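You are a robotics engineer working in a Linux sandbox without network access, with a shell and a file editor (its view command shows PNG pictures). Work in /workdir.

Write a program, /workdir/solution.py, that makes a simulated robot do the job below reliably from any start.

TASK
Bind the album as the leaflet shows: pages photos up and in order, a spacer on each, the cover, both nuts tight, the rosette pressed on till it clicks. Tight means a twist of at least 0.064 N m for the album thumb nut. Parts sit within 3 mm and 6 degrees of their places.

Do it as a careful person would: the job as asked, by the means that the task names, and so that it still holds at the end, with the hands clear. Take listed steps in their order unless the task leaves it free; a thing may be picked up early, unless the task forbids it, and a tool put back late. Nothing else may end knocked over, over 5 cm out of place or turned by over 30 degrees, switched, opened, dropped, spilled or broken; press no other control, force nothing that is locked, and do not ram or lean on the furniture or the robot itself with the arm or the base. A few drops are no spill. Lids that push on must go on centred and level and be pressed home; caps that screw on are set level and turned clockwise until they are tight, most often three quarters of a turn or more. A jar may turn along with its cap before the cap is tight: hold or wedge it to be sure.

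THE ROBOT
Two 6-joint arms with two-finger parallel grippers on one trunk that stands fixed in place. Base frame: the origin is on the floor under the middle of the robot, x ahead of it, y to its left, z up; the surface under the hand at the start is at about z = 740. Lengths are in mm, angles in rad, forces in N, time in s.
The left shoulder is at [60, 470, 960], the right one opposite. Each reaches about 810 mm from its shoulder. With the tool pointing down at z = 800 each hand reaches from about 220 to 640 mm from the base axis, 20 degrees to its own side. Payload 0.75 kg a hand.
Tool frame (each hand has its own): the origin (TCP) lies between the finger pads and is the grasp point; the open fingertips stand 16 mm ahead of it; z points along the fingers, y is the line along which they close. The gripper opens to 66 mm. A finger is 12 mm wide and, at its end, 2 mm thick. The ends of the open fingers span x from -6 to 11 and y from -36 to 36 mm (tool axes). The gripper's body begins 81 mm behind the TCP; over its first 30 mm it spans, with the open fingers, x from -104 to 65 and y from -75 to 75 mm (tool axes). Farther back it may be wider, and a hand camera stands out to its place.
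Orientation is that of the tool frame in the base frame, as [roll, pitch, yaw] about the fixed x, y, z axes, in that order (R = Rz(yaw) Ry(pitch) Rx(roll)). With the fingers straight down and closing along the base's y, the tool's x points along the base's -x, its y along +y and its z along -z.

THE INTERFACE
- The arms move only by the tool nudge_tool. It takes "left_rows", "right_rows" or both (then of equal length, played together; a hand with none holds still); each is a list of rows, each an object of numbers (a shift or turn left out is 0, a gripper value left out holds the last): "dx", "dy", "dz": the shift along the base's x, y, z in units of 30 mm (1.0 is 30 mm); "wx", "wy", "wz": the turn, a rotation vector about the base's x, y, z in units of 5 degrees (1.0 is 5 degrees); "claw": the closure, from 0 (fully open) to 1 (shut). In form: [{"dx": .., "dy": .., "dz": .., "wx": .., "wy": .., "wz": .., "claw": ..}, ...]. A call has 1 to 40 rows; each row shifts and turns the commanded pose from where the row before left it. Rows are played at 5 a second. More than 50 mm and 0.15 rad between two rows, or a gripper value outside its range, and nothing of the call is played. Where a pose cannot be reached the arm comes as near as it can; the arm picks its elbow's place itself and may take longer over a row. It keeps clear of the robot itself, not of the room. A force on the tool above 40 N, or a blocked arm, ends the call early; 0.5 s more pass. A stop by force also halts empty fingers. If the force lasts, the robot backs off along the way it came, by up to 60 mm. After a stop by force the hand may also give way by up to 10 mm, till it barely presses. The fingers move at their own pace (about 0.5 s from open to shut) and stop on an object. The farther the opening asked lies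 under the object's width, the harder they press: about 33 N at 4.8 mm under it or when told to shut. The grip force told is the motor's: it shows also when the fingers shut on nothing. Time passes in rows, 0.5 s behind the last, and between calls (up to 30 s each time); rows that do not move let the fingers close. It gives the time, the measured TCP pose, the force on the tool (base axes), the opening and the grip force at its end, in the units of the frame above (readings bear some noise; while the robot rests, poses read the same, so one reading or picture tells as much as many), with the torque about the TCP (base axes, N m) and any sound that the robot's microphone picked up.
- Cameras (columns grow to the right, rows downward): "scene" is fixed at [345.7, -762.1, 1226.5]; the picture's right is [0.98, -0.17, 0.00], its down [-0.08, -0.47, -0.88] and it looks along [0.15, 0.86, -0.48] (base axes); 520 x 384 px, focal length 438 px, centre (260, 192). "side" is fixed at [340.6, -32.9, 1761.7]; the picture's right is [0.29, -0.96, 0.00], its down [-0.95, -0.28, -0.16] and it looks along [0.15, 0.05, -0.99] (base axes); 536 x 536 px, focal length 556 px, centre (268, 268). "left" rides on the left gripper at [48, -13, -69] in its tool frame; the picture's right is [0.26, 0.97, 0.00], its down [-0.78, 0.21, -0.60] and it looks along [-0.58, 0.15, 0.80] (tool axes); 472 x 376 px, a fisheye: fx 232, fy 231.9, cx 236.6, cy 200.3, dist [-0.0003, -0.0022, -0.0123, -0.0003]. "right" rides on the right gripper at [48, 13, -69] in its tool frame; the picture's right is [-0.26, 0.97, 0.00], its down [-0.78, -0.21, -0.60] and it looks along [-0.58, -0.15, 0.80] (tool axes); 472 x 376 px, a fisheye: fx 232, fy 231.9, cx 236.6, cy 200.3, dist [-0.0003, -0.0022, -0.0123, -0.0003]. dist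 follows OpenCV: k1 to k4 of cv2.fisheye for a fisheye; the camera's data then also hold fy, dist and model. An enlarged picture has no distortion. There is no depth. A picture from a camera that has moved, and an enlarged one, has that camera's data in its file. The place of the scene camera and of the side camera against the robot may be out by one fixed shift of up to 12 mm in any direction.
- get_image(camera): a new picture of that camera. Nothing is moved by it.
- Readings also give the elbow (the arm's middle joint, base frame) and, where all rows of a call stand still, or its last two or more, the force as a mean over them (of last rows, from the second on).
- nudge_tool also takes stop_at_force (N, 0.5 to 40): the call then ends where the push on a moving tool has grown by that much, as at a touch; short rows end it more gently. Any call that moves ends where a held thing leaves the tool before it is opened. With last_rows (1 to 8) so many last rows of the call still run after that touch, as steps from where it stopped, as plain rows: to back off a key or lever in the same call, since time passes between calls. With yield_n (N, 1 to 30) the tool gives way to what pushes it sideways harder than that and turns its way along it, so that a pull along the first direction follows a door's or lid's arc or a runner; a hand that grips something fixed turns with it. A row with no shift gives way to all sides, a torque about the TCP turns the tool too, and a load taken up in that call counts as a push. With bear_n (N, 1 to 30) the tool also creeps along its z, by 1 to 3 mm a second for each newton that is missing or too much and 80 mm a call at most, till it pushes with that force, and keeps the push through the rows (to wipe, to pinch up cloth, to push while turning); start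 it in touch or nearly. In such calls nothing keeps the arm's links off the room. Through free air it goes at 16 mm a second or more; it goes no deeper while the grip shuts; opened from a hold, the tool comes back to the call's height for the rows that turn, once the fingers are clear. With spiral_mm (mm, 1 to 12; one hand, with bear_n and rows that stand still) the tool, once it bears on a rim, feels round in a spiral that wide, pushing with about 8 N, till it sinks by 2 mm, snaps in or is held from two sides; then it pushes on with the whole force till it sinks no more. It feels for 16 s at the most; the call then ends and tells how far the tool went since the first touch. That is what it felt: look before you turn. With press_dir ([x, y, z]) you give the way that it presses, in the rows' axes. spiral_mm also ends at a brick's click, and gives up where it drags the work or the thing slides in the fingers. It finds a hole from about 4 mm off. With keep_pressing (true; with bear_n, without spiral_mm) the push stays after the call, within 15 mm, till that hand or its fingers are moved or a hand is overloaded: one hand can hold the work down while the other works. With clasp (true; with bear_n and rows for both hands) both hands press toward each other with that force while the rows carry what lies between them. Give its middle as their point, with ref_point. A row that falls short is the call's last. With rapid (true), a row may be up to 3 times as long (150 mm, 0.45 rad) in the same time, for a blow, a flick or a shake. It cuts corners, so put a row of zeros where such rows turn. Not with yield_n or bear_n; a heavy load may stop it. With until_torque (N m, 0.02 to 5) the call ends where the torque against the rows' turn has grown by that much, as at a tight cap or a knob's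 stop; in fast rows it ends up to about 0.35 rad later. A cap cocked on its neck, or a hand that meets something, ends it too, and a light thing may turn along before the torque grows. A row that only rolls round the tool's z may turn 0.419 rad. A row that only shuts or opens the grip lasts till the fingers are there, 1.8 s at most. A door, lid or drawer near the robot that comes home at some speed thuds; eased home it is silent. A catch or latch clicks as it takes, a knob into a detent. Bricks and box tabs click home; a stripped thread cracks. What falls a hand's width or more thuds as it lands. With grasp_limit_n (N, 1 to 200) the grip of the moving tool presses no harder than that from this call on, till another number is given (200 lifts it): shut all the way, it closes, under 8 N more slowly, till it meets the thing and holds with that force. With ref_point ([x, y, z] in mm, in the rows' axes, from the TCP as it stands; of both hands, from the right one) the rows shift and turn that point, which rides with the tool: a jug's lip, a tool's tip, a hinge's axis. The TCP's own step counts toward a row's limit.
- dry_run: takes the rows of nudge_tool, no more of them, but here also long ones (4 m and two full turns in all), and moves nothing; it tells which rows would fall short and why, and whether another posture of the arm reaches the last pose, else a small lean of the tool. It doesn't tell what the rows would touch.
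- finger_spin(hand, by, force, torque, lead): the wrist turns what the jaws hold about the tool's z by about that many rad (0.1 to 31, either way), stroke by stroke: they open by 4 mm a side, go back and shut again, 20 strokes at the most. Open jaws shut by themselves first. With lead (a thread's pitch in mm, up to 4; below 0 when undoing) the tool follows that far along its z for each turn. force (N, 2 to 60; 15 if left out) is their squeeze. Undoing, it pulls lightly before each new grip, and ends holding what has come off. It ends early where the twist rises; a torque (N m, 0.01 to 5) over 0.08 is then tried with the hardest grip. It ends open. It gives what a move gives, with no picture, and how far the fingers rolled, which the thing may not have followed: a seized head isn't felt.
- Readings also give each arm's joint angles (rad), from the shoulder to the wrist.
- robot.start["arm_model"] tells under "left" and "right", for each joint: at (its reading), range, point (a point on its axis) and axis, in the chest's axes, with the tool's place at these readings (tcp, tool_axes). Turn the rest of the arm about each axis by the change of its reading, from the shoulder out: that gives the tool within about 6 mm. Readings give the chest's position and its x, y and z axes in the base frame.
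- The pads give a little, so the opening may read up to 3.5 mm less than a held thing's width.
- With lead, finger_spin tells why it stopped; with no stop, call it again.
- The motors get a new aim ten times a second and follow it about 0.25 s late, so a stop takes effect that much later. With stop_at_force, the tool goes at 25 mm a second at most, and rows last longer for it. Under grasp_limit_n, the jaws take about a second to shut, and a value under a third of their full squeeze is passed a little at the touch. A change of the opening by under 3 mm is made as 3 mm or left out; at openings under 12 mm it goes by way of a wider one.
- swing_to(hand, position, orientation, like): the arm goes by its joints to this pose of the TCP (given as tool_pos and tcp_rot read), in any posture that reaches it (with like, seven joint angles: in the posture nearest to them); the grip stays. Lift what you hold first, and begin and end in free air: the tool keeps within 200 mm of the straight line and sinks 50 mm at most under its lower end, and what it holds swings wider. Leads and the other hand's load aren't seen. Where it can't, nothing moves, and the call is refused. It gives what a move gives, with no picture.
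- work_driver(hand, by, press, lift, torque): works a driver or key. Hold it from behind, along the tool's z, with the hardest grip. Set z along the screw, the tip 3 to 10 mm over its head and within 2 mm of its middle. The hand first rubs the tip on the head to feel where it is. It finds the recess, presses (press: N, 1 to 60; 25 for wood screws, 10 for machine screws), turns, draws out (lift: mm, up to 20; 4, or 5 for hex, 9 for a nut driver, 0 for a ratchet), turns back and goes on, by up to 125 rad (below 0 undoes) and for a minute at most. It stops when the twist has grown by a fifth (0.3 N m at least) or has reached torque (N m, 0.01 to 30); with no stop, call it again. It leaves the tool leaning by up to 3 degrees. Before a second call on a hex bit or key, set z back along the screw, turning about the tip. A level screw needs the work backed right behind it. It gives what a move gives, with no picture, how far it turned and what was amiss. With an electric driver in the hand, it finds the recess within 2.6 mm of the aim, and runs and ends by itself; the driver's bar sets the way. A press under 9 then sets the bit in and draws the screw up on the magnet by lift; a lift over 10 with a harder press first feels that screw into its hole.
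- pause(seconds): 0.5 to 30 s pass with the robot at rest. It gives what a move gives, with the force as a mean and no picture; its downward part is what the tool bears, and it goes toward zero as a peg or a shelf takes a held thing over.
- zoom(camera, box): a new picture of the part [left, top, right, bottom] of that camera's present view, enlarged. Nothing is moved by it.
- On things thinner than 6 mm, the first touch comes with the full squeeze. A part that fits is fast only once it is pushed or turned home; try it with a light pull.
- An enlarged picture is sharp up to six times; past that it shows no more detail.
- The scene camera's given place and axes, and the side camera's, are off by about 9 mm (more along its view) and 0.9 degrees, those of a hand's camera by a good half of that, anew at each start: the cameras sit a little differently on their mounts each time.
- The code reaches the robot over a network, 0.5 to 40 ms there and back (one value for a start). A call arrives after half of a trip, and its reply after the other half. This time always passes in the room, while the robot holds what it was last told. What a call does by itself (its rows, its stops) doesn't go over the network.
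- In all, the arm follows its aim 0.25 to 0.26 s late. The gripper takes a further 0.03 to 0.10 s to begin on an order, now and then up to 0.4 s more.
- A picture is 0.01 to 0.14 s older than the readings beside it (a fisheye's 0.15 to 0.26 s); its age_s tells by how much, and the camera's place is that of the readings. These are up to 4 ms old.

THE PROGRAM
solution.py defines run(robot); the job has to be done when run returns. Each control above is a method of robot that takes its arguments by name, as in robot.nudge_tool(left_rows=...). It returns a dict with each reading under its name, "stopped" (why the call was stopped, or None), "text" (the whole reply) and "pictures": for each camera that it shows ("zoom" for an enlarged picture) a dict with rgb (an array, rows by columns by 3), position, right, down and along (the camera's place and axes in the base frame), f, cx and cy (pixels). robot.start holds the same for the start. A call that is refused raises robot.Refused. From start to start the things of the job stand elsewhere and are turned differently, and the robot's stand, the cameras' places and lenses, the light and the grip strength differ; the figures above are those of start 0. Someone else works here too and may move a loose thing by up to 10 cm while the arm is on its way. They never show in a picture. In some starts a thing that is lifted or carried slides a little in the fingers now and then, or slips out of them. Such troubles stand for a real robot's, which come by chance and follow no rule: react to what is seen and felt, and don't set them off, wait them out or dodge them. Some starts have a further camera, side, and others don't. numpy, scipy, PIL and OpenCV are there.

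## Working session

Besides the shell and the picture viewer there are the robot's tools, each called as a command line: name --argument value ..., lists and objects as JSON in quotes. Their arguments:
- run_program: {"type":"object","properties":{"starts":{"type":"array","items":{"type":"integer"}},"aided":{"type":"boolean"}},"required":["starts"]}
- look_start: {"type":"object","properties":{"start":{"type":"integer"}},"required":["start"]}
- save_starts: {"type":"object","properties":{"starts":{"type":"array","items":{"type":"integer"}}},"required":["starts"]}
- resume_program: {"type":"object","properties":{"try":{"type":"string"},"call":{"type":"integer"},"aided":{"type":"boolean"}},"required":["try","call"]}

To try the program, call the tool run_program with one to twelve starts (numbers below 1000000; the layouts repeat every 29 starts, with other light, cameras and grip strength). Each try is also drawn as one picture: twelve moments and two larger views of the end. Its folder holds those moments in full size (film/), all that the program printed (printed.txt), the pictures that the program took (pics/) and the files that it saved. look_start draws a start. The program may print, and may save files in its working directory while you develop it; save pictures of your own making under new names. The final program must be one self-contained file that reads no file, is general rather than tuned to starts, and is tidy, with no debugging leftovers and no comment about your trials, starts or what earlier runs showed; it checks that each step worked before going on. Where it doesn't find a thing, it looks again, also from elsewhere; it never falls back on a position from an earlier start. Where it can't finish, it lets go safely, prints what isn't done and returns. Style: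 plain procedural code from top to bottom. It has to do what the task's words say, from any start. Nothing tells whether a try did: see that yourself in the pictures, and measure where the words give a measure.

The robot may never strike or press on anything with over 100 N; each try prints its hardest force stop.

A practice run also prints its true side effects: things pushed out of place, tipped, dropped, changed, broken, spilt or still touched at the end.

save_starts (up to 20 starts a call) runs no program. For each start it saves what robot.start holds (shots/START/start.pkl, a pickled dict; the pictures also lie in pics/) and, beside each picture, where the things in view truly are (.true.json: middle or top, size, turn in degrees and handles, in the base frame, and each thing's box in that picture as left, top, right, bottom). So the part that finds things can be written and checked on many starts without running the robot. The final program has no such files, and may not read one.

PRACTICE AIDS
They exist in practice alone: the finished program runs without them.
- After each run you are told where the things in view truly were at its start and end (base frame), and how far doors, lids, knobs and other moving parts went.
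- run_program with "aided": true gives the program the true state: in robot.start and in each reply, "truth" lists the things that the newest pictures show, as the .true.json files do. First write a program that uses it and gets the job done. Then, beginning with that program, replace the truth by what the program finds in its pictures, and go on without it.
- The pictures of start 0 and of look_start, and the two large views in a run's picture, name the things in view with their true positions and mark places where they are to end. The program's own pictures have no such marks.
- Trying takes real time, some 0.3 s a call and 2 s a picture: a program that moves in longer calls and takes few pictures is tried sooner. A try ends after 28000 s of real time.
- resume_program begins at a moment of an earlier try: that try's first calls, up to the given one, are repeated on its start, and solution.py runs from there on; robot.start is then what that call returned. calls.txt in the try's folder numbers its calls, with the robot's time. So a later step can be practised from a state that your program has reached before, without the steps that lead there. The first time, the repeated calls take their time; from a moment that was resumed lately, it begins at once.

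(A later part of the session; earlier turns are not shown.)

```bash
cd /workdir && for s in 1 5; do echo == $s; grep -E "INJECTED|LOOK FOR|found|plan|SHOVE|PINCH|pinched|RUB|CHECKPOINT|Stopped|pick |NOT SEEN|call [0-9]+ " runs/036_start$s/printed.txt | awk '/CHECKPOINT prepare/{f=1} f' | cut -c1-170; done
```

```text
== 1
CHECKPOINT prepare call 41 real 78
  plan red page 0.0 left [31, 0, 0, 5.5] -0.0 None hind 0.0
  pick red page [ 0.1  0.4  0.2  5.7 14.1  3.3] [ 0.1 -0.3  0.   5.5 12.2  2.8] 55.0
  INJECTED DROP red page stack 3.0 [ 1.  1. 62.]
  LOOK FOR red page [-55.   1.  59.]
  found red page True 0.97 [-55.6   1.7  23.2] [-55.6   1.7  23.2] [ 2. 39.] T [-56  -1  24] y2 t42 |
  NOT SEEN [(np.float64(0.8), array([4.1, 0.8])), (np.float64(0.76), array([27.3,  2.6]))]
  PINCH 1.7 left [-223.    5.   19.]
  pinched 1.6 [ 0.7  0.1  0.7  2.5 -6.9 -2.3] T [-56  -1  24] y2 t40 |
  LOOK FOR red page [-252.  -19.   67.]
  found red page False 1.0 [-220.5   -0.8   -7.4] [-220.5   -0.8   -6. ] [127.   1.] T [-221   -1   -4] y127 t0 |
  plan red page 2.5 left [18, 0, 0, 5.5] 127.0 None hind 0.0
  pick red page [-0.7  0.1 -0.8  6.1  1.7  3.6] [-1.2  0.4 -0.4  5.8  7.2 -1.7] 55.0
   [call 88 nudge_tool] stopped in row 3 (left hand): the held thing left the tool; the commanded pose is now the measured one
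  LOOK FOR red page [-221.   -0.    0.]
  found red page True 1.0 [-219.9   -0.3   -6.8] [-219.9   -0.3   -6. ] [127.   0.] T [-220    0   -4] y127 t0 |
  NOT SEEN [(np.float64(0.95), array([4.3, 0.6])), (np.float64(0.77), array([28.9,  5.1]))]
  plan red page 2.6 left [18, 0, 0, 5.5] 127.0 None hind 0.0
  pick red page [-0.7  0.6  0.3  2.4  3.   1.8] [-0.2  0.3  0.5  1.1  1.9  1.9] 55.0
CHECKPOINT stack_up red page call 120 real 278
  plan spacer 6.0 right [31, 0, 0, 3] 0.0 (array([-125.,  -60.,    0.]), np.float64(0.0)) hind 0.0
  pick spacer [ 0.1 -0.1  1.2 -0.7 -1.8  2.9] [-0.2 -0.2  1.  -0.5 -0.4  2.1] 14.8
  plan spacer 0.0 left [31, 0, 0, 3] 0.0 None hind 0.0
  pick spacer [ 0.2  1.   0.1 -0.9 -0.5  2.5] [-0.1  0.4  0.1 -4.3  0.5  5.1] 14.8
  INJECTED DROP spacer stack 5.0 [ 0. 21. 58.]
  LOOK FOR spacer [-55.  22.  62.]
  found spacer False 0.91 [-55.1  41.9   4.5] [-55.1  41.9   4.5] [0. 1.] T [-55  42   5] y180 t151 |
  NOT SEEN [(np.float64(0.84), array([5.9, 0.9])), (np.float64(0.83), array([30.5,  3.4]))]
  plan spacer 0.2 left [25, 0, 0, 3] 0.0 None hind 0.0
  LOOK FOR spacer [-55.  42.  31.]
  found spacer False 0.95 [-55.6  42.2   4.7] [-55.6  42.2   4.7] [0. 0.] T [-55  42   5] y180 t151 |
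  plan spacer 1.4 left [18, -12, 0, 3] 0.0 None hind 0.2
  pick spacer [ -1.8  -1.   -1.2  -2.6  -3.9 -10.1] [-1.5  0.2 -1.5 -2.7 -3.6 -0.1] 0.0
  plan spacer 1.4 left [18, -12, 0, 3] -0.0 None hind 0.3
  SHOVE 1.4 left 0 [-55.3  17.7   6.2] [-55.2  34.7   6.2] -30.0
  LOOK FOR spacer [-58.  33.  65.]
  found spacer False 1.0 [-54.8  48.1   0.2] [-54.8  48.1   0. ] [-1.  1.] T [-55  48   1] y179 t180 |
  plan spacer 0.3 left [31, 12, 0, 3] -1.0 None hind 0.0
  pick spacer [ 0.   1.1 -0.2  5.   3.4  1.4] [ 0.2  0.9 -0.2  1.5  2.8  4.7] 14.8
CHECKPOINT stack_up spacer call 207 real 525
  plan cream page 0.0 left [31, 0, 0, 5.5] -0.0 None hind 0.0
  pick cream page [-0.1  1.5 -0.6 11.3 12.4 12.2] [-0.5  1.3 -1.   9.  12.2 11.4] 55.0
  INJECTED DROP cream page stack 8.0 [ 7. 67. 54.]
  LOOK FOR cream page [-47.  67.  53.]
  found cream page False 1.0 [-47.1  67.1   0.5] [-47.1  67.1   0. ] [1. 1.] T [-47  67   2] y1 t0 |
  NOT SEEN [(np.float64(0.96), array([7.4, 0.9])), (np.float64(0.76), array([27.2,  2.4]))]
  plan cream page 3.8 left [10, -12, 0, 5.5] 1.0 None hind 1.1
  pick cream page [ 0.1 -0.2  0.8 -3.2 -2.2 -1.2] [-0.1 -1.2  0.5 -5.3 -3.7 -4.1] 55.0
CHECKPOINT stack_up cream page call 249 real 626
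  plan spacer 6.0 right [31, 0, 0, 3] 0.0 (array([-125.,  -59.,    0.]), np.float64(0.0)) hind 0.0
  pick spacer [-0.2  0.1  0.2  0.   1.5 -0.7] [-0.4  0.   0.1 -0.7  2.4  0.4] 14.8
  plan spacer 0.0 left [31, 0, 0, 3] 0.0 None hind 0.0
  pick spacer [-0.   0.  -0.2  6.8  1.3  1.3] [-0.8 -0.2 -0.7  6.6  4.9  0.1] 14.8
CHECKPOINT stack_up spacer call 286 real 758
  plan green page 0.6 left [39, 0, 0, 5.5] -0.0 None hind 0.0
  pick green page [ 0.1  0.4 -0.8  5.7 20.2  8.6] [-0.3  0.6 -1.   6.  21.   8.9] 55.0
CHECKPOINT stack_up green page call 308 real 857
  plan spacer 6.2 right [31, 0, 0, 3] 0.0 (array([-125.,  -58.,    0.]), np.float64(0.0)) hind 0.0
  pick spacer [-0.  -0.6  0.2 -2.9  1.  -2.3] [-0.  -1.2 -0.1 -5.2  1.4 -3.5] 14.8
  plan spacer 0.1 left [31, 0, 0, 3] 0.0 None hind 0.1
  pick spacer [-0.5 -0.1 -0.  -0.1 -1.7  0.7] [-1.6 -0.5 -0.7  1.8  4.  -5.4] 14.8
  INJECTED DROP spacer stack 15.0 [-40. -26.  33.]
  LOOK FOR spacer [-95. -25.  36.]
  found spacer False 0.91 [-95.9 -45.6   5.8] [-95.9 -45.6   5.8] [-1.  2.] T [-56  21   6] y180 t180 | T [-95 -47   1] y180 t180 |
  NOT SEEN [(np.float64(0.95), array([15.8,  1.1])), (np.float64(0.88), array([28.5,  2.7]))]
  plan spacer 3.9 left [31, -34, 0, 0] -1.0 None hind 0.0
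  pick spacer [ 0.5  0.2 -0.1 11.4  6.1  8.5] [ 0.1  0.  -0.1 11.1  3.9  8.1] 14.8
CHECKPOINT stack_up spacer call 365 real 1022
  plan pink page 0.0 left [31, 0, 0, 5.5] -0.0 None hind 0.0
  pick pink page [ 0.4 -0.4  0.4  5.1  6.9  0. ] [ 0.1 -0.1 -0.   7.8  9.6 -1.7] 55.0
  INJECTED DROP pink page stack 18.0 [14. 14. 54.]
  LOOK FOR pink page [-42.  15.  51.]
  found pink page True 0.95 [-41.3   8.5  32.4] [-41.2   8.3  31.2] [-0. 28.] T [-41   7  34] y0 t29 |
  NOT SEEN [(np.float64(0.61), array([17.9,  2.1])), (np.float64(0.55), array([29.1,  3.4]))]
  plan pink page 60.3 left [39, -24, 0, 5.5] -0.0 None hind 57.5
  SHOVE 3.8 left 0 [-41.1  57.8  19.2] [-41.2  28.8  19.2] -15.0
  LOOK FOR pink page [-42.  36.  83.]
  found pink page True 1.0 [-40.6 -12.1  19.1] [-40.6 -12.1  18. ] [-0.  1.] T [-41 -12  20] y0 t0 |
  plan pink page 0.0 left [31, 0, 0, 5.5] -0.0 None hind 0.0
  pick pink page [ 0.5  0.1  0.8  0.1 -3.5 -3.5] [-0.  -0.2  0.5 -0.9 -2.2 -1.8] 55.0
CHECKPOINT stack_up pink page call 422 real 1158
  plan spacer 6.2 right [31, 0, 0, 3] 1.0 (array([-125.,  -58.,    0.]), np.float64(0.0)) hind 0.0
  pick spacer [ 0.3  0.2  0.1 -3.2  0.5 -1. ] [-0.6 -0.1 -0.8 -2.5  4.4 -4.1] 14.8
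  plan spacer 0.1 left [31, 0, 0, 3] 0.0 None hind 0.1
  pick spacer [-0.5  0.2  0.1  4.   1.2  1.6] [-0.9 -0.3 -0.8  1.1  2.4 -0.5] 14.8
  INJECTED DROP spacer stack 20.0 [-58. -44.  29.]
  LOOK FOR spacer [-114.  -44.   33.]
  found spacer False 1.0 [-113.7  -44.5    3.8] [-113.7  -44.5    3.8] [-0.  1.] T [-56  21   6] y180 t180 | T [-56  20  16] y180 t180 | T [-114  -44    5] y0 t24 |
  NOT SEEN [(np.float64(0.75), array([18.3,  1. ])), (np.float64(0.67), array([38.3,  1.9]))]
  plan spacer 1.2 left [31, -24, 0, 3] -0.0 None hind 0.0
  LOOK FOR spacer [-138.  -44.   28.]
  found spacer False 1.0 [-113.9  -44.5    4.1] [-113.9  -44.5    4.1] [-0.  1.] T [-56  21   6] y180 t180 | T [-56  20  16] y180 t180 | T [-114  -44    5] y0 t24 |
  plan spacer 1.2 left [31, -24, 0, 3] -0.0 None hind 0.0
  LOOK FOR spacer [-138.  -45.   39.]
  found spacer False 1.0 [-113.7  -44.5    3.9] [-113.7  -44.5    3.9] [-0.  1.] T [-56  21   6] y180 t180 | T [-56  20  16] y180 t180 | T [-114  -44    5] y0 t24 |
  plan spacer 1.2 left [31, -24, 0, 3] -0.0 None hind 0.0
  SHOVE 6.5 right 0 [-26.6 -44.7   3.2] [-43.6 -44.6   3.2] 30.0
  LOOK FOR spacer [-37. -49.  66.]
  found spacer False 1.0 [-113.1  -44.6    4.1] [-113.1  -44.6    4.1] [-0.  0.] T [-56  21   6] y180 t180 | T [-56  20  16] y180 t180 | T [-114  -44    5] y0 t24 |
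  plan spacer 1.2 left [31, -24, 0, 3] -0.0 None hind 0.0
  pick spacer [ 0.2  0.8  0.2  1.9 -1.1 -0.4] [-0.7  0.  -0.3 -1.   3.8 -2.5] 14.4
  NOT SEEN [(np.float64(0.76), array([17.9,  0.9])), (np.float64(0.68), array([38.5,  1.9]))]
  plan spacer 0.1 left [31, 0, 0, 3] 0.0 None hind 0.1
  pick spacer [ 0.2 -0.  -0.2 -0.6  4.1  0.7] [ 0.4  0.8 -0.4  2.   2.9  2.1] 14.8
CHECKPOINT stack_up spacer call 529 real 1408
  plan blue page 0.2 left [36, 0, 0, 5.5] -0.0 None hind 0.0
  pick blue page [ 0.  -0.3  0.1  5.2 11.3  5.3] [-0.3  0.3 -0.3  8.9 13.2  4.3] 55.0
  INJECTED DROP blue page stack 23.0 [ 7. 19. 57.]
  LOOK FOR blue page [-47.  19.  55.]
  found blue page True 0.96 [-46.7  12.9  35.1] [-46.7  12.9  35.1] [ 0. 25.] T [-47  11  37] y0 t25 |
  NOT SEEN [(np.float64(0.71), array([23.6,  0.7])), (np.float64(0.59), array([37.5,  2. ]))]
  plan blue page 23.7 left [36, -34, 0, 5.5] 0.0 None hind 21.1
  SHOVE 1.8 left 0 [-46.8  66.   12.1] [-46.7  37.   12.1] 0.0
  LOOK FOR blue page [-47.  45.  75.]
  found blue page True 1.0 [-46.4 -12.5  22.8] [-46.4 -12.5  23. ] [1. 1.] T [-47 -12  25] y1 t0 |
  plan blue page 0.0 left [31, 0, 0, 5.5] 1.0 None hind 0.0
  pick blue page [-0.3 -0.3  0.6  4.4  1.3 -1.9] [-0.8 -0.7  0.5  4.4  1.9 -2.5] 55.0
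   [call 575 nudge_tool] stopped in row 11 (left hand): the held thing left the tool; the commanded pose is now the measured one
  LOOK FOR blue page [-53.  -1.  52.]
  found blue page True 0.99 [-51.6 -11.5  22.7] [-51.6 -11.5  23. ] [1. 1.] T [-52 -11  25] y1 t0 |
  NOT SEEN [(np.float64(0.84), array([29.9,  2.5])), (np.float64(0.84), array([29.9,  2.5]))]
  plan blue page 0.0 left [31, 0, 0, 5.5] 1.0 None hind 0.0
  pick blue page [ 0.2  0.3  0.1 -5.7 -7.3 -3.5] [ 0.2  0.3 -0.1 -6.2 -7.3 -3.8] 55.0
CHECKPOINT stack_up blue page call 605 real 1684
  plan spacer 6.7 right [36, -12, 0, 3] 0.0 (array([-125.,  -58.,    0.]), np.float64(0.0)) hind 0.0
  pick spacer [ 0.5 -0.5  0.3 -7.2 10.8 -9.7] [-0.3 -0.9 -0.2 -9.5 14.  -9.7] 14.8
  plan spacer 0.3 left [31, -12, 0, 3] 0.0 None hind 0.0
  pick spacer [-0.2  0.2 -0.2 -0.2 -0.1 -0.4] [-0.4  0.2 -0.5  0.8 -0.3 -1.2] 14.8
CHECKPOINT stack_up spacer call 641 real 1888
  plan front cover 8.4 right [36, -12, 0, 5.5] 0.0 (array([-233., -167.,   -6.]), np.float64(-52.0)) hind 0.0
  pick front cover [ 0.4  0.8  0.6 -5.   3.8 -4.5] [-0.6 -0.2 -0.3 -8.7  7.8 -7.9] 56.9
  plan front cover 0.2 left [31, 0, 0, 5.5] -52.0 None hind 0.0
  pick front cover [-0.4 -0.6 -0.3 12.7  6.6  6. ] [-0.5 -0.4 -0.4 13.6  7.2  6.7] 56.9
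  INJECTED DROP front cover stack 28.0 [-23. -28.  48.]
  LOOK FOR front cover [-78. -28.  52.]
  found front cover True 0.98 [-83.7 -44.1  15.3] [-83.7 -44.1  15. ] [ 0. 31.] T [-84 -47  19] y0 t31 |
  NOT SEEN [(np.float64(0.85), array([27.3,  1.7])), (np.float64(0.65), array([36.1,  2.6]))]
  plan front cover 36.5 right [18, 0, 0, 5.5] 0.0 (array([-233., -107.,   -6.]), np.float64(0.0)) hind 28.6
  SHOVE 8.5 right 29.0 [-154.1  -44.4    2.4] [-137.1  -44.4    2.4] 0.0
  LOOK FOR front cover [-140.  -45.   69.]
  found front cover True 0.99 [-71.9 -48.8  14.5] [-71.7 -48.7  14.1] [ 1. 28.] T [-72 -51  17] y0 t28 |
  plan front cover 15.4 right [25, -12, 0, 5.5] 1.0 (array([-233., -167.,   -6.]), np.float64(-52.0)) hind 7.4
  SHOVE 8.5 right 29.0 [-142.1  -49.4    9.3] [-125.1  -49.3    9.3] 1.0
  LOOK FOR front cover [-133.  -47.   74.]
  found front cover True 1.0 [-65.4 -50.3  13.6] [-65.3 -50.3  13.4] [-0. 26.] T [-66 -53  17] y0 t27 |
  plan front cover 16.6 right [25, -12, 0, 5.5] -0.0 (array([-233., -167.,   -6.]), np.float64(-52.0)) hind 8.7
  pick front cover [-0.7  1.4  0.4  1.8  1.5  0.9] [-1.1  1.7  0.2  7.4  7.4 -3.8] 0.0
  plan front cover 21.4 right [18, -24, 0, 5.5] 0.0 (array([-233., -167.,   -6.]), np.float64(-52.0)) hind 12.0
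  SHOVE 8.6 right 29.0 [-135.6  -51.3   10.4] [-118.6  -51.2   10.4] 0.0
  LOOK FOR front cover [-122.  -52.   74.]
  found front cover True 1.0 [-56.3 -53.2  12.8] [-56.2 -53.2  12.6] [ 0. 25.] T [-56 -55  16] y0 t25 |
  plan front cover 28.7 right [39, -24, 0, 5.5] 0.0 None hind 22.5
  SHOVE 20.3 right 29.0 [-126.2  -53.6   16.6] [-81.2 -53.3  16.6] 0.0
  LOOK FOR front cover [-108.  -50.   85.]
  found front cover False 0.99 [-36.3 -56.5   6. ] [-35.5 -56.5   4.3] [1. 5.] T [-37 -58   8] y1 t7 |
  plan front cover 2268.4 left [36, -34, 0, 5.5] 1.0 None hind 2265.1
  SHOVE 30.1 right 0 [-106.1  -57.6    2.4] [-89.1 -57.3   2.4] 15.0
  LOOK FOR front cover [-93. -60.  68.]
  found front cover False 1.0 [-24.1 -58.9   3.3] [-23.6 -58.8   2.2] [-2.  4.] T [-25 -60   8] y-2 t7 |
  plan front cover 3061.6 left [39, -12, 0, 5.5] -2.0 None hind 3058.5
  SHOVE 31.1 right 0 [-93.5 -56.6   6.3] [ 21.4 -60.2   6.3] 30.0
  LOOK FOR front cover [ -4. -55.  69.]
  found front cover False 1.0 [ 13.6 -75.2  -0. ] [ 13.6 -75.2   0. ] [-15.   2.] T [ 12 -76   4] y-15 t0 |
  plan front cover 89.3 left [36, -24, 0, 5.5] -15.0 None hind 84.4
  SHOVE 27.0 right 0 [-54.  -57.4   3.2] [  8.9 -74.    3.2] 30.0
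  LOOK FOR front cover [-10. -61.  70.]
  found front cover False 1.0 [ 42.6 -79.3   1.1] [ 42.6 -79.3   0. ] [-13.   1.] T [ 42 -80   4] y-13 t0 |
  plan front cover inf right [0, 0, 0, 5.5] -13.0 None hind 12.6
  SHOVE 28.3 right 0 [-25.6 -63.9   3.2] [ 18.3 -73.8   3.2] 30.0
  LOOK FOR front cover [  8. -70.  71.]
  found front cover False 1.0 [ 64.5 -78.5   1.2] [ 64.5 -78.5   0. ] [-11.   1.] T [ 64 -80   4] y-12 t0 |
  plan front cover inf right [0, 0, 0, 5.5] -11.0 None hind 0.0
  SHOVE 29.7 right 0 [ -4.1 -64.9   3.2] [ 12.6 -68.2   3.2] 30.0
  LOOK FOR front cover [  6. -66.  67.]
  found front cover False 1.0 [ 67.3 -79.4   0.9] [ 67.3 -79.4   0. ] [-11.   1.] T [ 67 -81   4] y-11 t0 |
  plan front cover inf right [0, 0, 0, 5.5] -11.0 None hind 0.0
  SHOVE 29.8 right 0 [ -1.5 -66.5   3.2] [ 15.2 -69.6   3.2] 30.0
  LOOK FOR front cover [  9. -67.  68.]
  found front cover False 1.0 [ 71.  -79.5   0.9] [ 71.  -79.5   0. ] [-11.   1.] T [ 70 -81   4] y-11 t0 |
  plan front cover inf right [0, 0, 0, 5.5] -11.0 None hind 0.0
  SHOVE 29.2 right 0 [  2.5 -66.6   3.6] [ 31.  -72.    3.6] 30.0
  LOOK FOR front cover [ 19. -66.  66.]
  found front cover False 1.0 [ 83.3 -80.6   0.8] [ 83.3 -80.6   0. ] [-11.   1.] T [ 83 -82   4] y-11 t0 |
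  plan front cover inf right [0, 0, 0, 5.5] -11.0 None hind 0.0
  SHOVE 29.9 right 0 [ 14.7 -67.8   3.6] [ 31.4 -70.9   3.6] 30.0
  LOOK FOR front cover [ 26. -68.  68.]
  found front cover False 1.0 [ 86.8 -81.    0.9] [ 86.8 -81.    0. ] [-10.   1.] T [ 86 -82   4] y-11 t0 |
  plan front cover inf right [0, 0, 0, 5.5] -10.0 None hind 0.0
  SHOVE 30.1 right 0 [ 18.2 -68.4   3.6] [ 34.9 -71.4   3.6] 30.0
  LOOK FOR front cover [ 28. -69.  68.]
  found front cover False 1.0 [ 90.6 -81.4   0.7] [ 90.6 -81.4   0. ] [-10.   1.] T [ 90 -83   4] y-11 t0 |
  plan front cover inf right [0, 0, 0, 5.5] -10.0 None hind 0.0
  SHOVE 30.3 right 0 [ 22.  -69.    3.6] [ 38.7 -72.    3.6] 30.0
  LOOK FOR front cover [ 32. -70.  68.]
  found front cover False 1.0 [ 93.8 -82.3   0.8] [ 93.8 -82.3   0. ] [-10.   0.] T [ 93 -84   4] y-10 t0 |
  plan front cover inf right [0, 0, 0, 5.5] -10.0 None hind 0.0
  SHOVE 30.5 right 0 [ 25.1 -70.4   3.6] [ 41.8 -73.3   3.6] 30.0
  LOOK FOR front cover [ 35. -71.  67.]
  found front cover False 1.0 [ 97.3 -83.    1. ] [ 97.3 -83.    0. ] [-9.  1.] T [ 97 -84   4] y-10 t0 |
Stopped: the front cover could not be picked up
== 5
CHECKPOINT prepare call 44 real 88
  plan red page 4.0 left [39, -12, 0, 5.5] -0.0 None hind 0.0
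  pick red page [-0.1 -0.2 -0.2  8.8 15.   5.8] [-0.5  0.2 -0.5 11.1 17.1  6.8] 55.0
CHECKPOINT stack_up red page call 66 real 153
  plan spacer 7.1 right [39, -34, 0, 3] 0.0 None hind 0.0
  pick spacer [ 1.4  0.7  1.   5.  -5.6 -1.9] [-0.6 -1.1 -0.5 -3.3  3.5 -4. ] 14.8
  INJECTED DROP spacer stack 5.0 [ 12. -44.  35.]
  LOOK FOR spacer [-78. -42.  34.]
  found spacer False 1.0 [-44.2 -48.4   0.4] [-44.2 -48.4   0. ] [1. 0.] T [-44 -48   1] y1 t0 |
  NOT SEEN [(np.float64(0.75), array([5.9, 0.7])), (np.float64(0.75), array([37.9,  3.3]))]
  plan spacer 7.9 right [39, -34, 0, 3] 1.0 None hind 0.6
  pick spacer [-0.2 -0.1 -0.1 -1.4  3.5 -8.3] [-0.7  0.   0.  -6.1  6.1 -6.2] 14.8
CHECKPOINT stack_up spacer call 116 real 289
  plan cream page 2.8 left [36, -24, 0, 5.5] -0.0 None hind 0.0
  pick cream page [ 0.6  0.4  0.7 13.2 11.1 14.9] [ 0.4  0.5  0.5 14.7 11.2 15.6] 55.0
CHECKPOINT stack_up cream page call 138 real 363
  plan spacer 7.0 right [39, -34, 0, 3] 0.0 None hind 0.0
  pick spacer [-0.7 -1.2 -0.4 -9.6  7.2 -5.8] [-0.2 -0.1 -0.3 -4.4  4.1 -2.9] 14.8
CHECKPOINT stack_up spacer call 164 real 487
  plan green page 2.8 left [39, -24, 0, 5.5] -0.0 None hind 0.0
  pick green page [-0.3  0.9 -0.4  4.9 15.  13.1] [-0.3  0.7 -0.5  6.1 15.1  9.6] 55.0
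  INJECTED DROP green page stack 13.0 [-1.  0. 62.]
  LOOK FOR green page [-81.  -0.  57.]
  found green page True 0.99 [-55.9  -0.3  13.6] [-55.9  -0.3  13. ] [-0.  1.] T [-56   0  15] y0 t0 |
CHECKPOINT stack_up green page call 184 real 536
  plan spacer 6.5 right [39, -34, 0, 3] 0.0 None hind 0.0
  pick spacer [ 0.7 -0.5  0.5 -1.5  1.2 -7.8] [-0.  -0.6  0.1 -2.2  3.5 -9.1] 14.8
  INJECTED DROP spacer stack 15.0 [ 28. -38.  48.]
  LOOK FOR spacer [-61. -36.  46.]
  found spacer False 1.0 [-27.8 -42.    5.1] [-27.8 -42.    5.1] [176.   0.] T [-27 -41   5] y-4 t28 |
  NOT SEEN [(np.float64(0.93), array([15.8,  0.9])), (np.float64(0.88), array([28.3,  1.1]))]
  plan spacer 45.3 right [39, 0, 0, 0] -4.0 (array([-232.,  -47.,   -6.]), np.float64(0.0)) hind 32.6
  NO SHOVE 47.45058497109868
  pick spacer [ -3.4  -2.1  -9.8 -14.   20.2  -2.3] [ -3.4  -2.1  -9.8 -14.   20.2  -2.3] 25.7
  plan spacer 63.5 right [42, 12, 0, 0] -4.0 (array([-232.,  -47.,   -6.]), np.float64(0.0)) hind 47.3
  NO SHOVE 103.33833883547872
  pick spacer [-0.9 -1.1 -6.2 -9.1 12.6  0.5] [-0.9 -1.1 -6.2 -9.1 12.6  0.5] 25.0
  plan spacer 58.3 right [36, 0, 0, 0] -4.0 (array([-232.,  -47.,   -6.]), np.float64(0.0)) hind 45.1
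  NO SHOVE 80.28455272099711
  pick spacer [ -4.4  -1.   -8.3 -12.2  17.5   5.4] [ -4.4  -1.   -8.3 -12.2  17.5   5.4] 25.7
  plan spacer 47.3 right [36, 0, 0, 0] -4.0 (array([-232.,  -47.,   -6.]), np.float64(0.0)) hind 34.0
  SHOVE 44.8 right 0 [-99.8 -37.3   9.3] [-82.8 -38.4   9.3] 90.0
  LOOK FOR spacer [-86. -41.  71.]
  found spacer False 0.98 [-28.8 -42.3   4.8] [-28.8 -42.3   4.8] [176.   0.] T [-27 -42   5] y-4 t27 |
  plan spacer 44.0 right [36, 0, 0, 0] -4.0 (array([-232.,  -46.,   -6.]), np.float64(0.0)) hind 30.8
  NO SHOVE 54.05057327752339
  pick spacer [ -3.6  -1.5  -8.2 -16.8  14.6  -0.4] [ -3.6  -1.5  -8.2 -16.8  14.6  -0.4] 25.4
  plan spacer 48.4 right [36, 0, 0, 0] -4.0 (array([-232.,  -46.,   -6.]), np.float64(0.0)) hind 35.1
  NO SHOVE 45.540747631679764
  pick spacer [-2.7  1.7 -4.8 -0.3  4.2  4.5] [-2.7  1.7 -4.8 -0.3  4.2  4.5] 24.6
  plan spacer 52.2 right [36, 0, 0, 0] -4.0 (array([-232.,  -46.,   -6.]), np.float64(0.0)) hind 38.8
  NO SHOVE 48.16046511216406
  pick spacer [-1.3  0.7 -5.6 -3.4  8.5 -0.1] [-1.3  0.7 -5.6 -3.4  8.5 -0.1] 25.0
  plan spacer 61.9 right [44, 12, 0, 0] -4.0 (array([-232.,  -46.,   -6.]), np.float64(0.0)) hind 43.8
  NO SHOVE 88.99106609249871
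  pick spacer [ -1.9  -0.9  -6.5 -11.6  10.   -0.5] [ -1.9  -0.9  -6.5 -11.6  10.   -0.5] 25.4
  plan spacer 48.5 right [31, -12, 0, 0] -4.0 (array([-232.,  -46.,   -6.]), np.float64(0.0)) hind 35.1
  NO SHOVE 47.25074365536415
  pick spacer [ -3.3  -1.9  -8.8 -13.2  12.5   3.4] [ -3.3  -1.9  -8.8 -13.2  12.5   3.4] 25.7
  plan spacer 47.3 right [31, -12, 0, 0] -4.0 (array([-232.,  -46.,   -6.]), np.float64(0.0)) hind 33.8
  NO SHOVE 47.94101393448439
  pick spacer [-2.3  0.7 -7.  -2.3  4.6  3.9] [-2.3  0.7 -7.  -2.3  4.6  3.9] 25.0
  plan spacer 46.7 right [31, -12, 0, 0] -4.0 (array([-232.,  -46.,   -6.]), np.float64(0.0)) hind 33.1
  NO SHOVE 53.36649369630483
  pick spacer [-2.8 -0.3 -5.8 -2.2  1.6  9.1] [-2.8 -0.3 -5.8 -2.2  1.6  9.1] 25.7
  plan spacer 46.4 right [31, -12, 0, 0] -4.0 (array([-232.,  -46.,   -6.]), np.float64(0.0)) hind 32.8
  NO SHOVE 49.204150587713244
  pick spacer [ -4.2  -1.8 -10.  -12.2  11.8   6.4] [ -4.2  -1.8 -10.  -12.2  11.8   6.4] 26.1
  plan spacer 48.8 right [31, -12, 0, 0] -4.0 (array([-232.,  -46.,   -6.]), np.float64(0.0)) hind 35.1
  NO SHOVE 66.27483584834508
  pick spacer [-1.3  0.5 -6.2 -1.9  6.2  1. ] [-1.3  0.5 -6.2 -1.9  6.2  1. ] 25.0
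  plan spacer 45.2 right [31, -12, 0, 0] -4.0 (array([-232.,  -46.,   -6.]), np.float64(0.0)) hind 31.5
  NO SHOVE 54.66502785609531
  pick spacer [ -3.7  -1.2  -9.  -12.9  12.8   8. ] [ -3.7  -1.2  -9.  -12.9  12.8   8. ] 26.1
  plan spacer 44.5 right [31, -12, 0, 0] -4.0 (array([-232.,  -46.,   -6.]), np.float64(0.0)) hind 30.7
  NO SHOVE 53.471380712566955
  pick spacer [-1.5 -1.1 -7.5 -3.4  7.7 -1.5] [-1.5 -1.1 -7.5 -3.4  7.7 -1.5] 25.0
  plan spacer 56.7 right [39, 0, 0, 0] -4.0 (array([-232.,  -46.,   -6.]), np.float64(0.0)) hind 43.0
  NO SHOVE 115.34623045206033
  pick spacer [-2.  -0.6 -7.2 -7.9  6.3 -0.3] [-2.  -0.6 -7.2 -7.9  6.3 -0.3] 25.0
Stopped: the spacer could not be picked up
```

```bash
cd /workdir && for s in 13 16; do echo == $s; grep -E "INJECTED|LOOK FOR|found|plan|SHOVE|PINCH|pinched|RUB|CHECKPOINT|Stopped|pick |call [0-9]+ |at end" runs/036_start$s/printed.txt | awk '/CHECKPOINT prepare/{f=1} f' | tac | awk '{print} /CHECKPOINT/{exit}' | tac | grep -v "LOOK FOR" | cut -c1-150 | head -60; done; ls runs/036_start13; ls -la runs/034_start9 runs/033_start* | head -30; du -sh runs shots
```

```text
== 13
CHECKPOINT stack_up spacer call 436 real 1342
  plan blue page 5.0 left [39, -24, 0, 5.5] -0.0 None hind 0.0
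  pick blue page [ 0.6 -0.3  0.6 14.   9.7 13.5] [ 0.5  0.1  0.5 15.   9.8 13.3] 55.0
  INJECTED DROP blue page stack 23.0 [27. 57. 55.]
  found blue page False 1.0 [-27.6  57.3   5.4] [-27.3  57.2   3.4] [0. 5.] T [-28  58   6] y0 t7 |
  plan blue page 86.8 left [31, 34, 0, 5.5] 0.0 (array([-125.,   87.,    0.]), np.float64(0.0)) hind 73.4
  SHOVE 14.3 left 0 [65.6 57.6  6.3] [48.6 57.5  6.3] -45.0
  at end [ 1.4  1.7 -2.7  0.1 -1.1  4.9]
  found blue page False 1.0 [-26.7  57.6   5.7] [-26.7  57.6   5.7] [0. 3.] T [-28  58   6] y0 t7 |
  plan blue page 121.1 left [42, 34, 0, 0] 0.0 (array([-125.,   87.,    0.]), np.float64(0.0)) hind 104.6
  SHOVE 21.7 left 28.0 [-96.2  57.2   7.3] [-67.2  57.4   7.3] 0.0
  at end [-1.2 -1.5 -0.6  2.3  1.6 -3.1]
  found blue page False 1.0 [-25.6  58.5   5.2] [-24.9  58.4   2.9] [2. 5.] T [-25  59   6] y2 t7 |
  plan blue page 90.1 left [36, 34, 0, 5.5] 2.0 (array([-125.,   87.,    0.]), np.float64(0.0)) hind 77.5
  SHOVE 14.4 left 0 [67.7 60.9  6.3] [50.7 60.4  6.3] -45.0
  at end [ 1.   1.1 -3.   0.5 -0.1  6. ]
  found blue page False 1.0 [-24.5  58.8   5.7] [-24.5  58.8   5.7] [2. 3.] T [-25  59   6] y2 t7 |
  plan blue page 108.2 left [42, 34, 0, 0] 2.0 (array([-125.,   87.,    0.]), np.float64(0.0)) hind 90.9
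  SHOVE 14.2 left 0 [68.1 61.4  6.3] [51.1 61.   6.3] -45.0
  at end [ 0.7  1.3 -2.6  5.  -0.5 -0.6]
  found blue page False 1.0 [-24.5  58.8   5.5] [-24.5  58.8   5.5] [2. 3.] T [-25  59   6] y2 t7 |
  plan blue page 117.0 left [42, 34, 0, 0] 2.0 (array([-125.,   87.,    0.]), np.float64(0.0)) hind 99.7
  SHOVE 14.2 left 0 [68.1 61.3  6.3] [51.1 60.8  6.3] -45.0
  at end [ 1.2  0.6 -3.1  0.8 -3.8  3.8]
  found blue page False 1.0 [-24.5  58.7   5.6] [-24.5  58.7   5.6] [2. 3.] T [-25  59   6] y2 t7 |
  plan blue page 111.8 left [42, 34, 0, 0] 2.0 (array([-125.,   87.,    0.]), np.float64(0.0)) hind 94.5
  SHOVE 14.2 left 0 [68.1 61.3  6.3] [51.1 60.8  6.3] -45.0
  at end [ 1.9  0.8 -2.8 -1.1 -3.2  4.5]
  found blue page False 1.0 [-24.5  58.8   5.6] [-24.5  58.8   5.6] [2. 3.] T [-25  59   6] y2 t7 |
  plan blue page 114.1 left [42, 34, 0, 0] 2.0 (array([-125.,   87.,    0.]), np.float64(0.0)) hind 96.8
  SHOVE 14.2 left 0 [68.1 61.3  6.3] [51.1 60.8  6.3] -45.0
  at end [ 1.7  1.3 -3.  -1.3 -4.4  2.2]
  found blue page False 1.0 [-24.5  58.7   5.6] [-24.5  58.7   5.6] [2. 4.] T [-25  59   6] y2 t7 |
  plan blue page 110.7 left [42, 34, 0, 0] 2.0 (array([-125.,   87.,    0.]), np.float64(0.0)) hind 93.4
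  SHOVE 14.2 left 0 [68.1 61.3  6.3] [51.1 60.8  6.3] -45.0
  at end [ 0.4  0.8 -2.9 -0.7 -0.2 -1.4]
  found blue page False 1.0 [-24.5  58.8   5.6] [-24.5  58.8   5.6] [2. 3.] T [-25  59   6] y2 t7 |
  plan blue page 111.3 left [42, 34, 0, 0] 2.0 (array([-125.,   87.,    0.]), np.float64(0.0)) hind 94.0
  SHOVE 14.2 left 0 [68.1 61.4  6.3] [51.1 61.   6.3] -45.0
  at end [ 1.5 -0.1 -2.7  0.7 -3.6  1.1]
  found blue page False 1.0 [-24.5  58.9   5.5] [-24.5  58.9   5.5] [2. 4.] T [-25  59   6] y2 t7 |
  plan blue page 136.2 left [44, 34, 0, 0] 2.0 (array([-125.,   90.,    0.]), np.float64(0.0)) hind 117.3
  SHOVE 14.2 left 0 [68.1 61.4  6.3] [51.1 60.9  6.3] -45.0
  at end [ 0.6  0.6 -3.  -0.8 -1.2 -0.6]
  found blue page False 1.0 [-24.5  58.7   5.5] [-24.5  58.7   5.5] [2. 3.] T [-25  59   6] y2 t7 |
  plan blue page 138.7 left [44, 34, 0, 0] 2.0 (array([-125.,   88.,    0.]), np.float64(0.0)) hind 119.9
  SHOVE 14.2 left 0 [68.1 61.2  6.3] [51.1 60.8  6.3] -45.0
  at end [ 1.   1.  -2.7  0.6 -3.   6.8]
  found blue page False 1.0 [-24.7  58.7   5.6] [-25.7  58.4   3.1] [2. 5.] T [-25  59   6] y2 t7 |
  plan blue page 86.5 left [36, 34, 0, 5.5] 2.0 (array([-125.,   88.,    0.]), np.float64(0.0)) hind 74.8
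  SHOVE 13.7 left 0 [69.1 61.1  6.3] [52.1 60.7  6.3] -30.0
  at end [ 0.6  0.4 -3.   0.4 -2.1  0.9]
  found blue page False 1.0 [-24.4  58.6   6. ] [-25.6  58.4   3.2] [2. 5.] T [-25  59   6] y2 t7 |
  plan blue page 89.1 left [36, 34, 0, 5.5] 2.0 (array([-125.,   89.,    0.]), np.float64(0.0)) hind 77.1
  SHOVE 14.1 left 0 [67.  60.8  6.3] [50.  60.4  6.3] -45.0
  at end [ 1.   1.3 -3.  -0.2  0.7  2.8]
  found blue page False 1.0 [-24.6  58.8   5.5] [-24.6  58.8   5.5] [2. 3.] T [-25  59   6] y2 t7 |
  plan blue page 115.9 left [42, 34, 0, 0] 2.0 (array([-125.,   87.,    0.]), np.float64(0.0)) hind 98.6
  SHOVE 14.3 left 0 [68.  61.3  6.3] [51.  60.8  6.3] -45.0
  at end [ 1.   0.6 -2.9 -0.1 -1.8  4.2]
== 16
CHECKPOINT stack_up pink page call 508 real 1372
  plan spacer 7.7 right [39, -34, 0, 3] 0.0 None hind 0.0
  pick spacer [ 0.2  1.1  0.1 -3.5  6.5  2. ] [-0.3  0.1 -1.  -4.7  8.1 -1.6] 15.1
  INJECTED DROP spacer stack 20.0 [ 35. -42.  51.]
  found spacer False 1.0 [-19.6 -44.8   4.1] [-19.6 -44.8   4.1] [175.   0.] T [-55  19  11] y180 t180 | T [-19 -44   5] y-5 t23 |
  plan spacer 73.1 right [31, -34, 0, 0] -5.0 (array([-125.,   73.,    0.]), np.float64(26.0)) hind 58.4
  SHOVE 32.5 right 0 [-88.5 -39.3   8.7] [-23.7 -44.5   8.7] 30.0
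  at end [-2.1 -0.9 -0.9 -2.9  7.9  2.8]
  found spacer False 1.0 [-17.7 -45.2   0.3] [-17.7 -45.2   0. ] [174.   1.] T [-55  20  11] y180 t180 | T [-18 -45   1] y-6 t0 |
  plan spacer 109.8 right [36, -24, 0, 3] -6.0 (array([-125.,   74.,    0.]), np.float64(26.0)) hind 95.8
  SHOVE 33.4 right 0 [-86.  -37.5   3.2] [  3.4 -47.6   3.2] 60.0
  at end [-1.5  1.9  0.4 -1.2 -1.5  4.4]
  found spacer False 1.0 [ 62.5 -53.7   1.5] [ 62.5 -53.7   0. ] [174.   1.] T [-55  20  11] y180 t180 | T [ 63 -53   1] y-6 t0 |
  plan spacer inf right [0, 0, 0, 3] 174.0 None hind 0.0
  SHOVE 30.2 right 0 [ -5.9 -46.3   3.6] [ 11.  -48.1   3.6] 30.0
  at end [-2.8  2.9  1.   1.2  2.7  5.6]
  found spacer False 1.0 [ 66.4 -54.3   1.1] [ 66.4 -54.3   0. ] [175.   1.] T [-55  20  11] y180 t180 | T [ 67 -54   1] y-5 t0 |
  plan spacer inf right [0, 0, 0, 3] 175.0 None hind 0.0
  SHOVE 30.4 right 0 [ -2.1 -48.    3.6] [ 14.8 -49.5   3.6] 30.0
  at end [-1.7  0.7  1.  -3.9  0.   6.1]
  found spacer False 1.0 [ 72.  -54.5   0.8] [ 72.  -54.5   0. ] [176.   1.] T [-55  20  11] y180 t180 | T [ 72 -54   1] y-4 t0 |
  plan spacer inf right [0, 0, 0, 3] 176.0 None hind 0.0
  SHOVE 30.8 right 0 [  3.2 -50.    3.6] [ 20.2 -51.1   3.6] 30.0
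  at end [-2.8  2.2  0.6 -1.7  4.5  9.3]
  found spacer False 1.0 [ 75.9 -54.5   1.1] [ 75.9 -54.5   0. ] [-3.  1.] T [-55  20  11] y180 t180 | T [ 76 -54   1] y-3 t0 |
  plan spacer inf right [0, 0, 0, 3] -3.0 None hind 0.0
  SHOVE 31.3 right 0 [  7.2 -50.8   3.6] [ 24.2 -51.7   3.6] 30.0
  at end [-2.6  2.3  0.5 -3.6  5.4  4.3]
  found spacer False 1.0 [ 80.9 -53.8   0.8] [ 80.9 -53.8   0. ] [-2.  1.] T [-55  20  11] y180 t180 | T [ 81 -53   1] y-2 t0 |
  plan spacer inf right [0, 0, 0, 3] -2.0 None hind 0.0
  SHOVE 32.0 right 0 [ 12.1 -51.1   3.6] [ 29.  -51.7   3.6] 30.0
  at end [-3.3  2.7  0.2 -0.4  5.8  4.2]
  found spacer False 1.0 [ 85.1 -54.1   1.6] [ 85.1 -54.1   0. ] [-2.  1.] T [-55  20  11] y180 t180 | T [ 86 -54   1] y-2 t0 |
  plan spacer inf right [0, 0, 0, 3] -2.0 None hind 0.0
  SHOVE 32.6 right 0 [ 16.2 -52.1   3.6] [ 33.2 -52.6   3.6] 30.0
  at end [-1.4  2.2  1.  -0.8  0.3  3.8]
  found spacer False 1.0 [ 90.3 -54.5   1.9] [ 90.3 -54.5   0. ] [-1.  1.] T [-55  20  11] y180 t180 | T [ 91 -54   1] y-1 t0 |
  plan spacer inf right [0, 0, 0, 3] -1.0 None hind 0.0
  SHOVE 33.5 right 0 [ 21.4 -53.1   3.6] [ 38.4 -53.4   3.6] 30.0
  at end [-3.   3.1  0.4 -3.5 -0.6  8.5]
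  found spacer False 1.0 [ 94.6 -55.1   3.2] [ 94.6 -55.1   3.2] [-1.  0.] T [-55  20  11] y180 t180 | T [ 95 -54   1] y-1 t0 |
  plan spacer inf right [0, 0, 0, 3] -1.0 None hind 0.0
  NO SHOVE inf
Stopped: the spacer is out of reach
calls.txt
film.png
printed.txt
solution.py
states.pkl
runs/033_start1:
total 2636
drwxr-xr-x  2 agent agent    4096 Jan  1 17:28 .
drwxr-xr-x 72 agent agent    4096 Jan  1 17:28 ..
-rw-r--r--  1 agent agent   17245 Jan  1  1970 calls.txt
-rw-r--r--  1 agent agent 1288990 Jan  1  1970 film.png
-rw-r--r--  1 agent agent   29928 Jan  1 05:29 printed.txt
-rw-r--r--  1 agent agent   72951 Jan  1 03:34 solution.py
-rw-r--r--  1 agent agent 1269978 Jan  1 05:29 states.pkl

runs/033_start11:
total 2600
drwxr-xr-x  2 agent agent    4096 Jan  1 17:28 .
drwxr-xr-x 72 agent agent    4096 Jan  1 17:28 ..
-rw-r--r--  1 agent agent   15825 Jan  1  1970 calls.txt
-rw-r--r--  1 agent agent 1262134 Jan  1  1970 film.png
-rw-r--r--  1 agent agent   24921 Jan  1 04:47 printed.txt
-rw-r--r--  1 agent agent   72951 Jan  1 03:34 solution.py
-rw-r--r--  1 agent agent 1266828 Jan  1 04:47 states.pkl

runs/033_start13:
total 2232
drwxr-xr-x  2 agent agent    4096 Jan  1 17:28 .
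drwxr-xr-x 72 agent agent    4096 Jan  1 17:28 ..
-rw-r--r--  1 agent agent   18886 Jan  1  1970 calls.txt
-rw-r--r--  1 agent agent 1181991 Jan  1  1970 film.png
-rw-r--r--  1 agent agent   25061 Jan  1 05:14 printed.txt
-rw-r--r--  1 agent agent   72951 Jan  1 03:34 solution.py
-rw-r--r--  1 agent agent  970529 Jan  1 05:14 states.pkl

418M	runs
114M	shots
```

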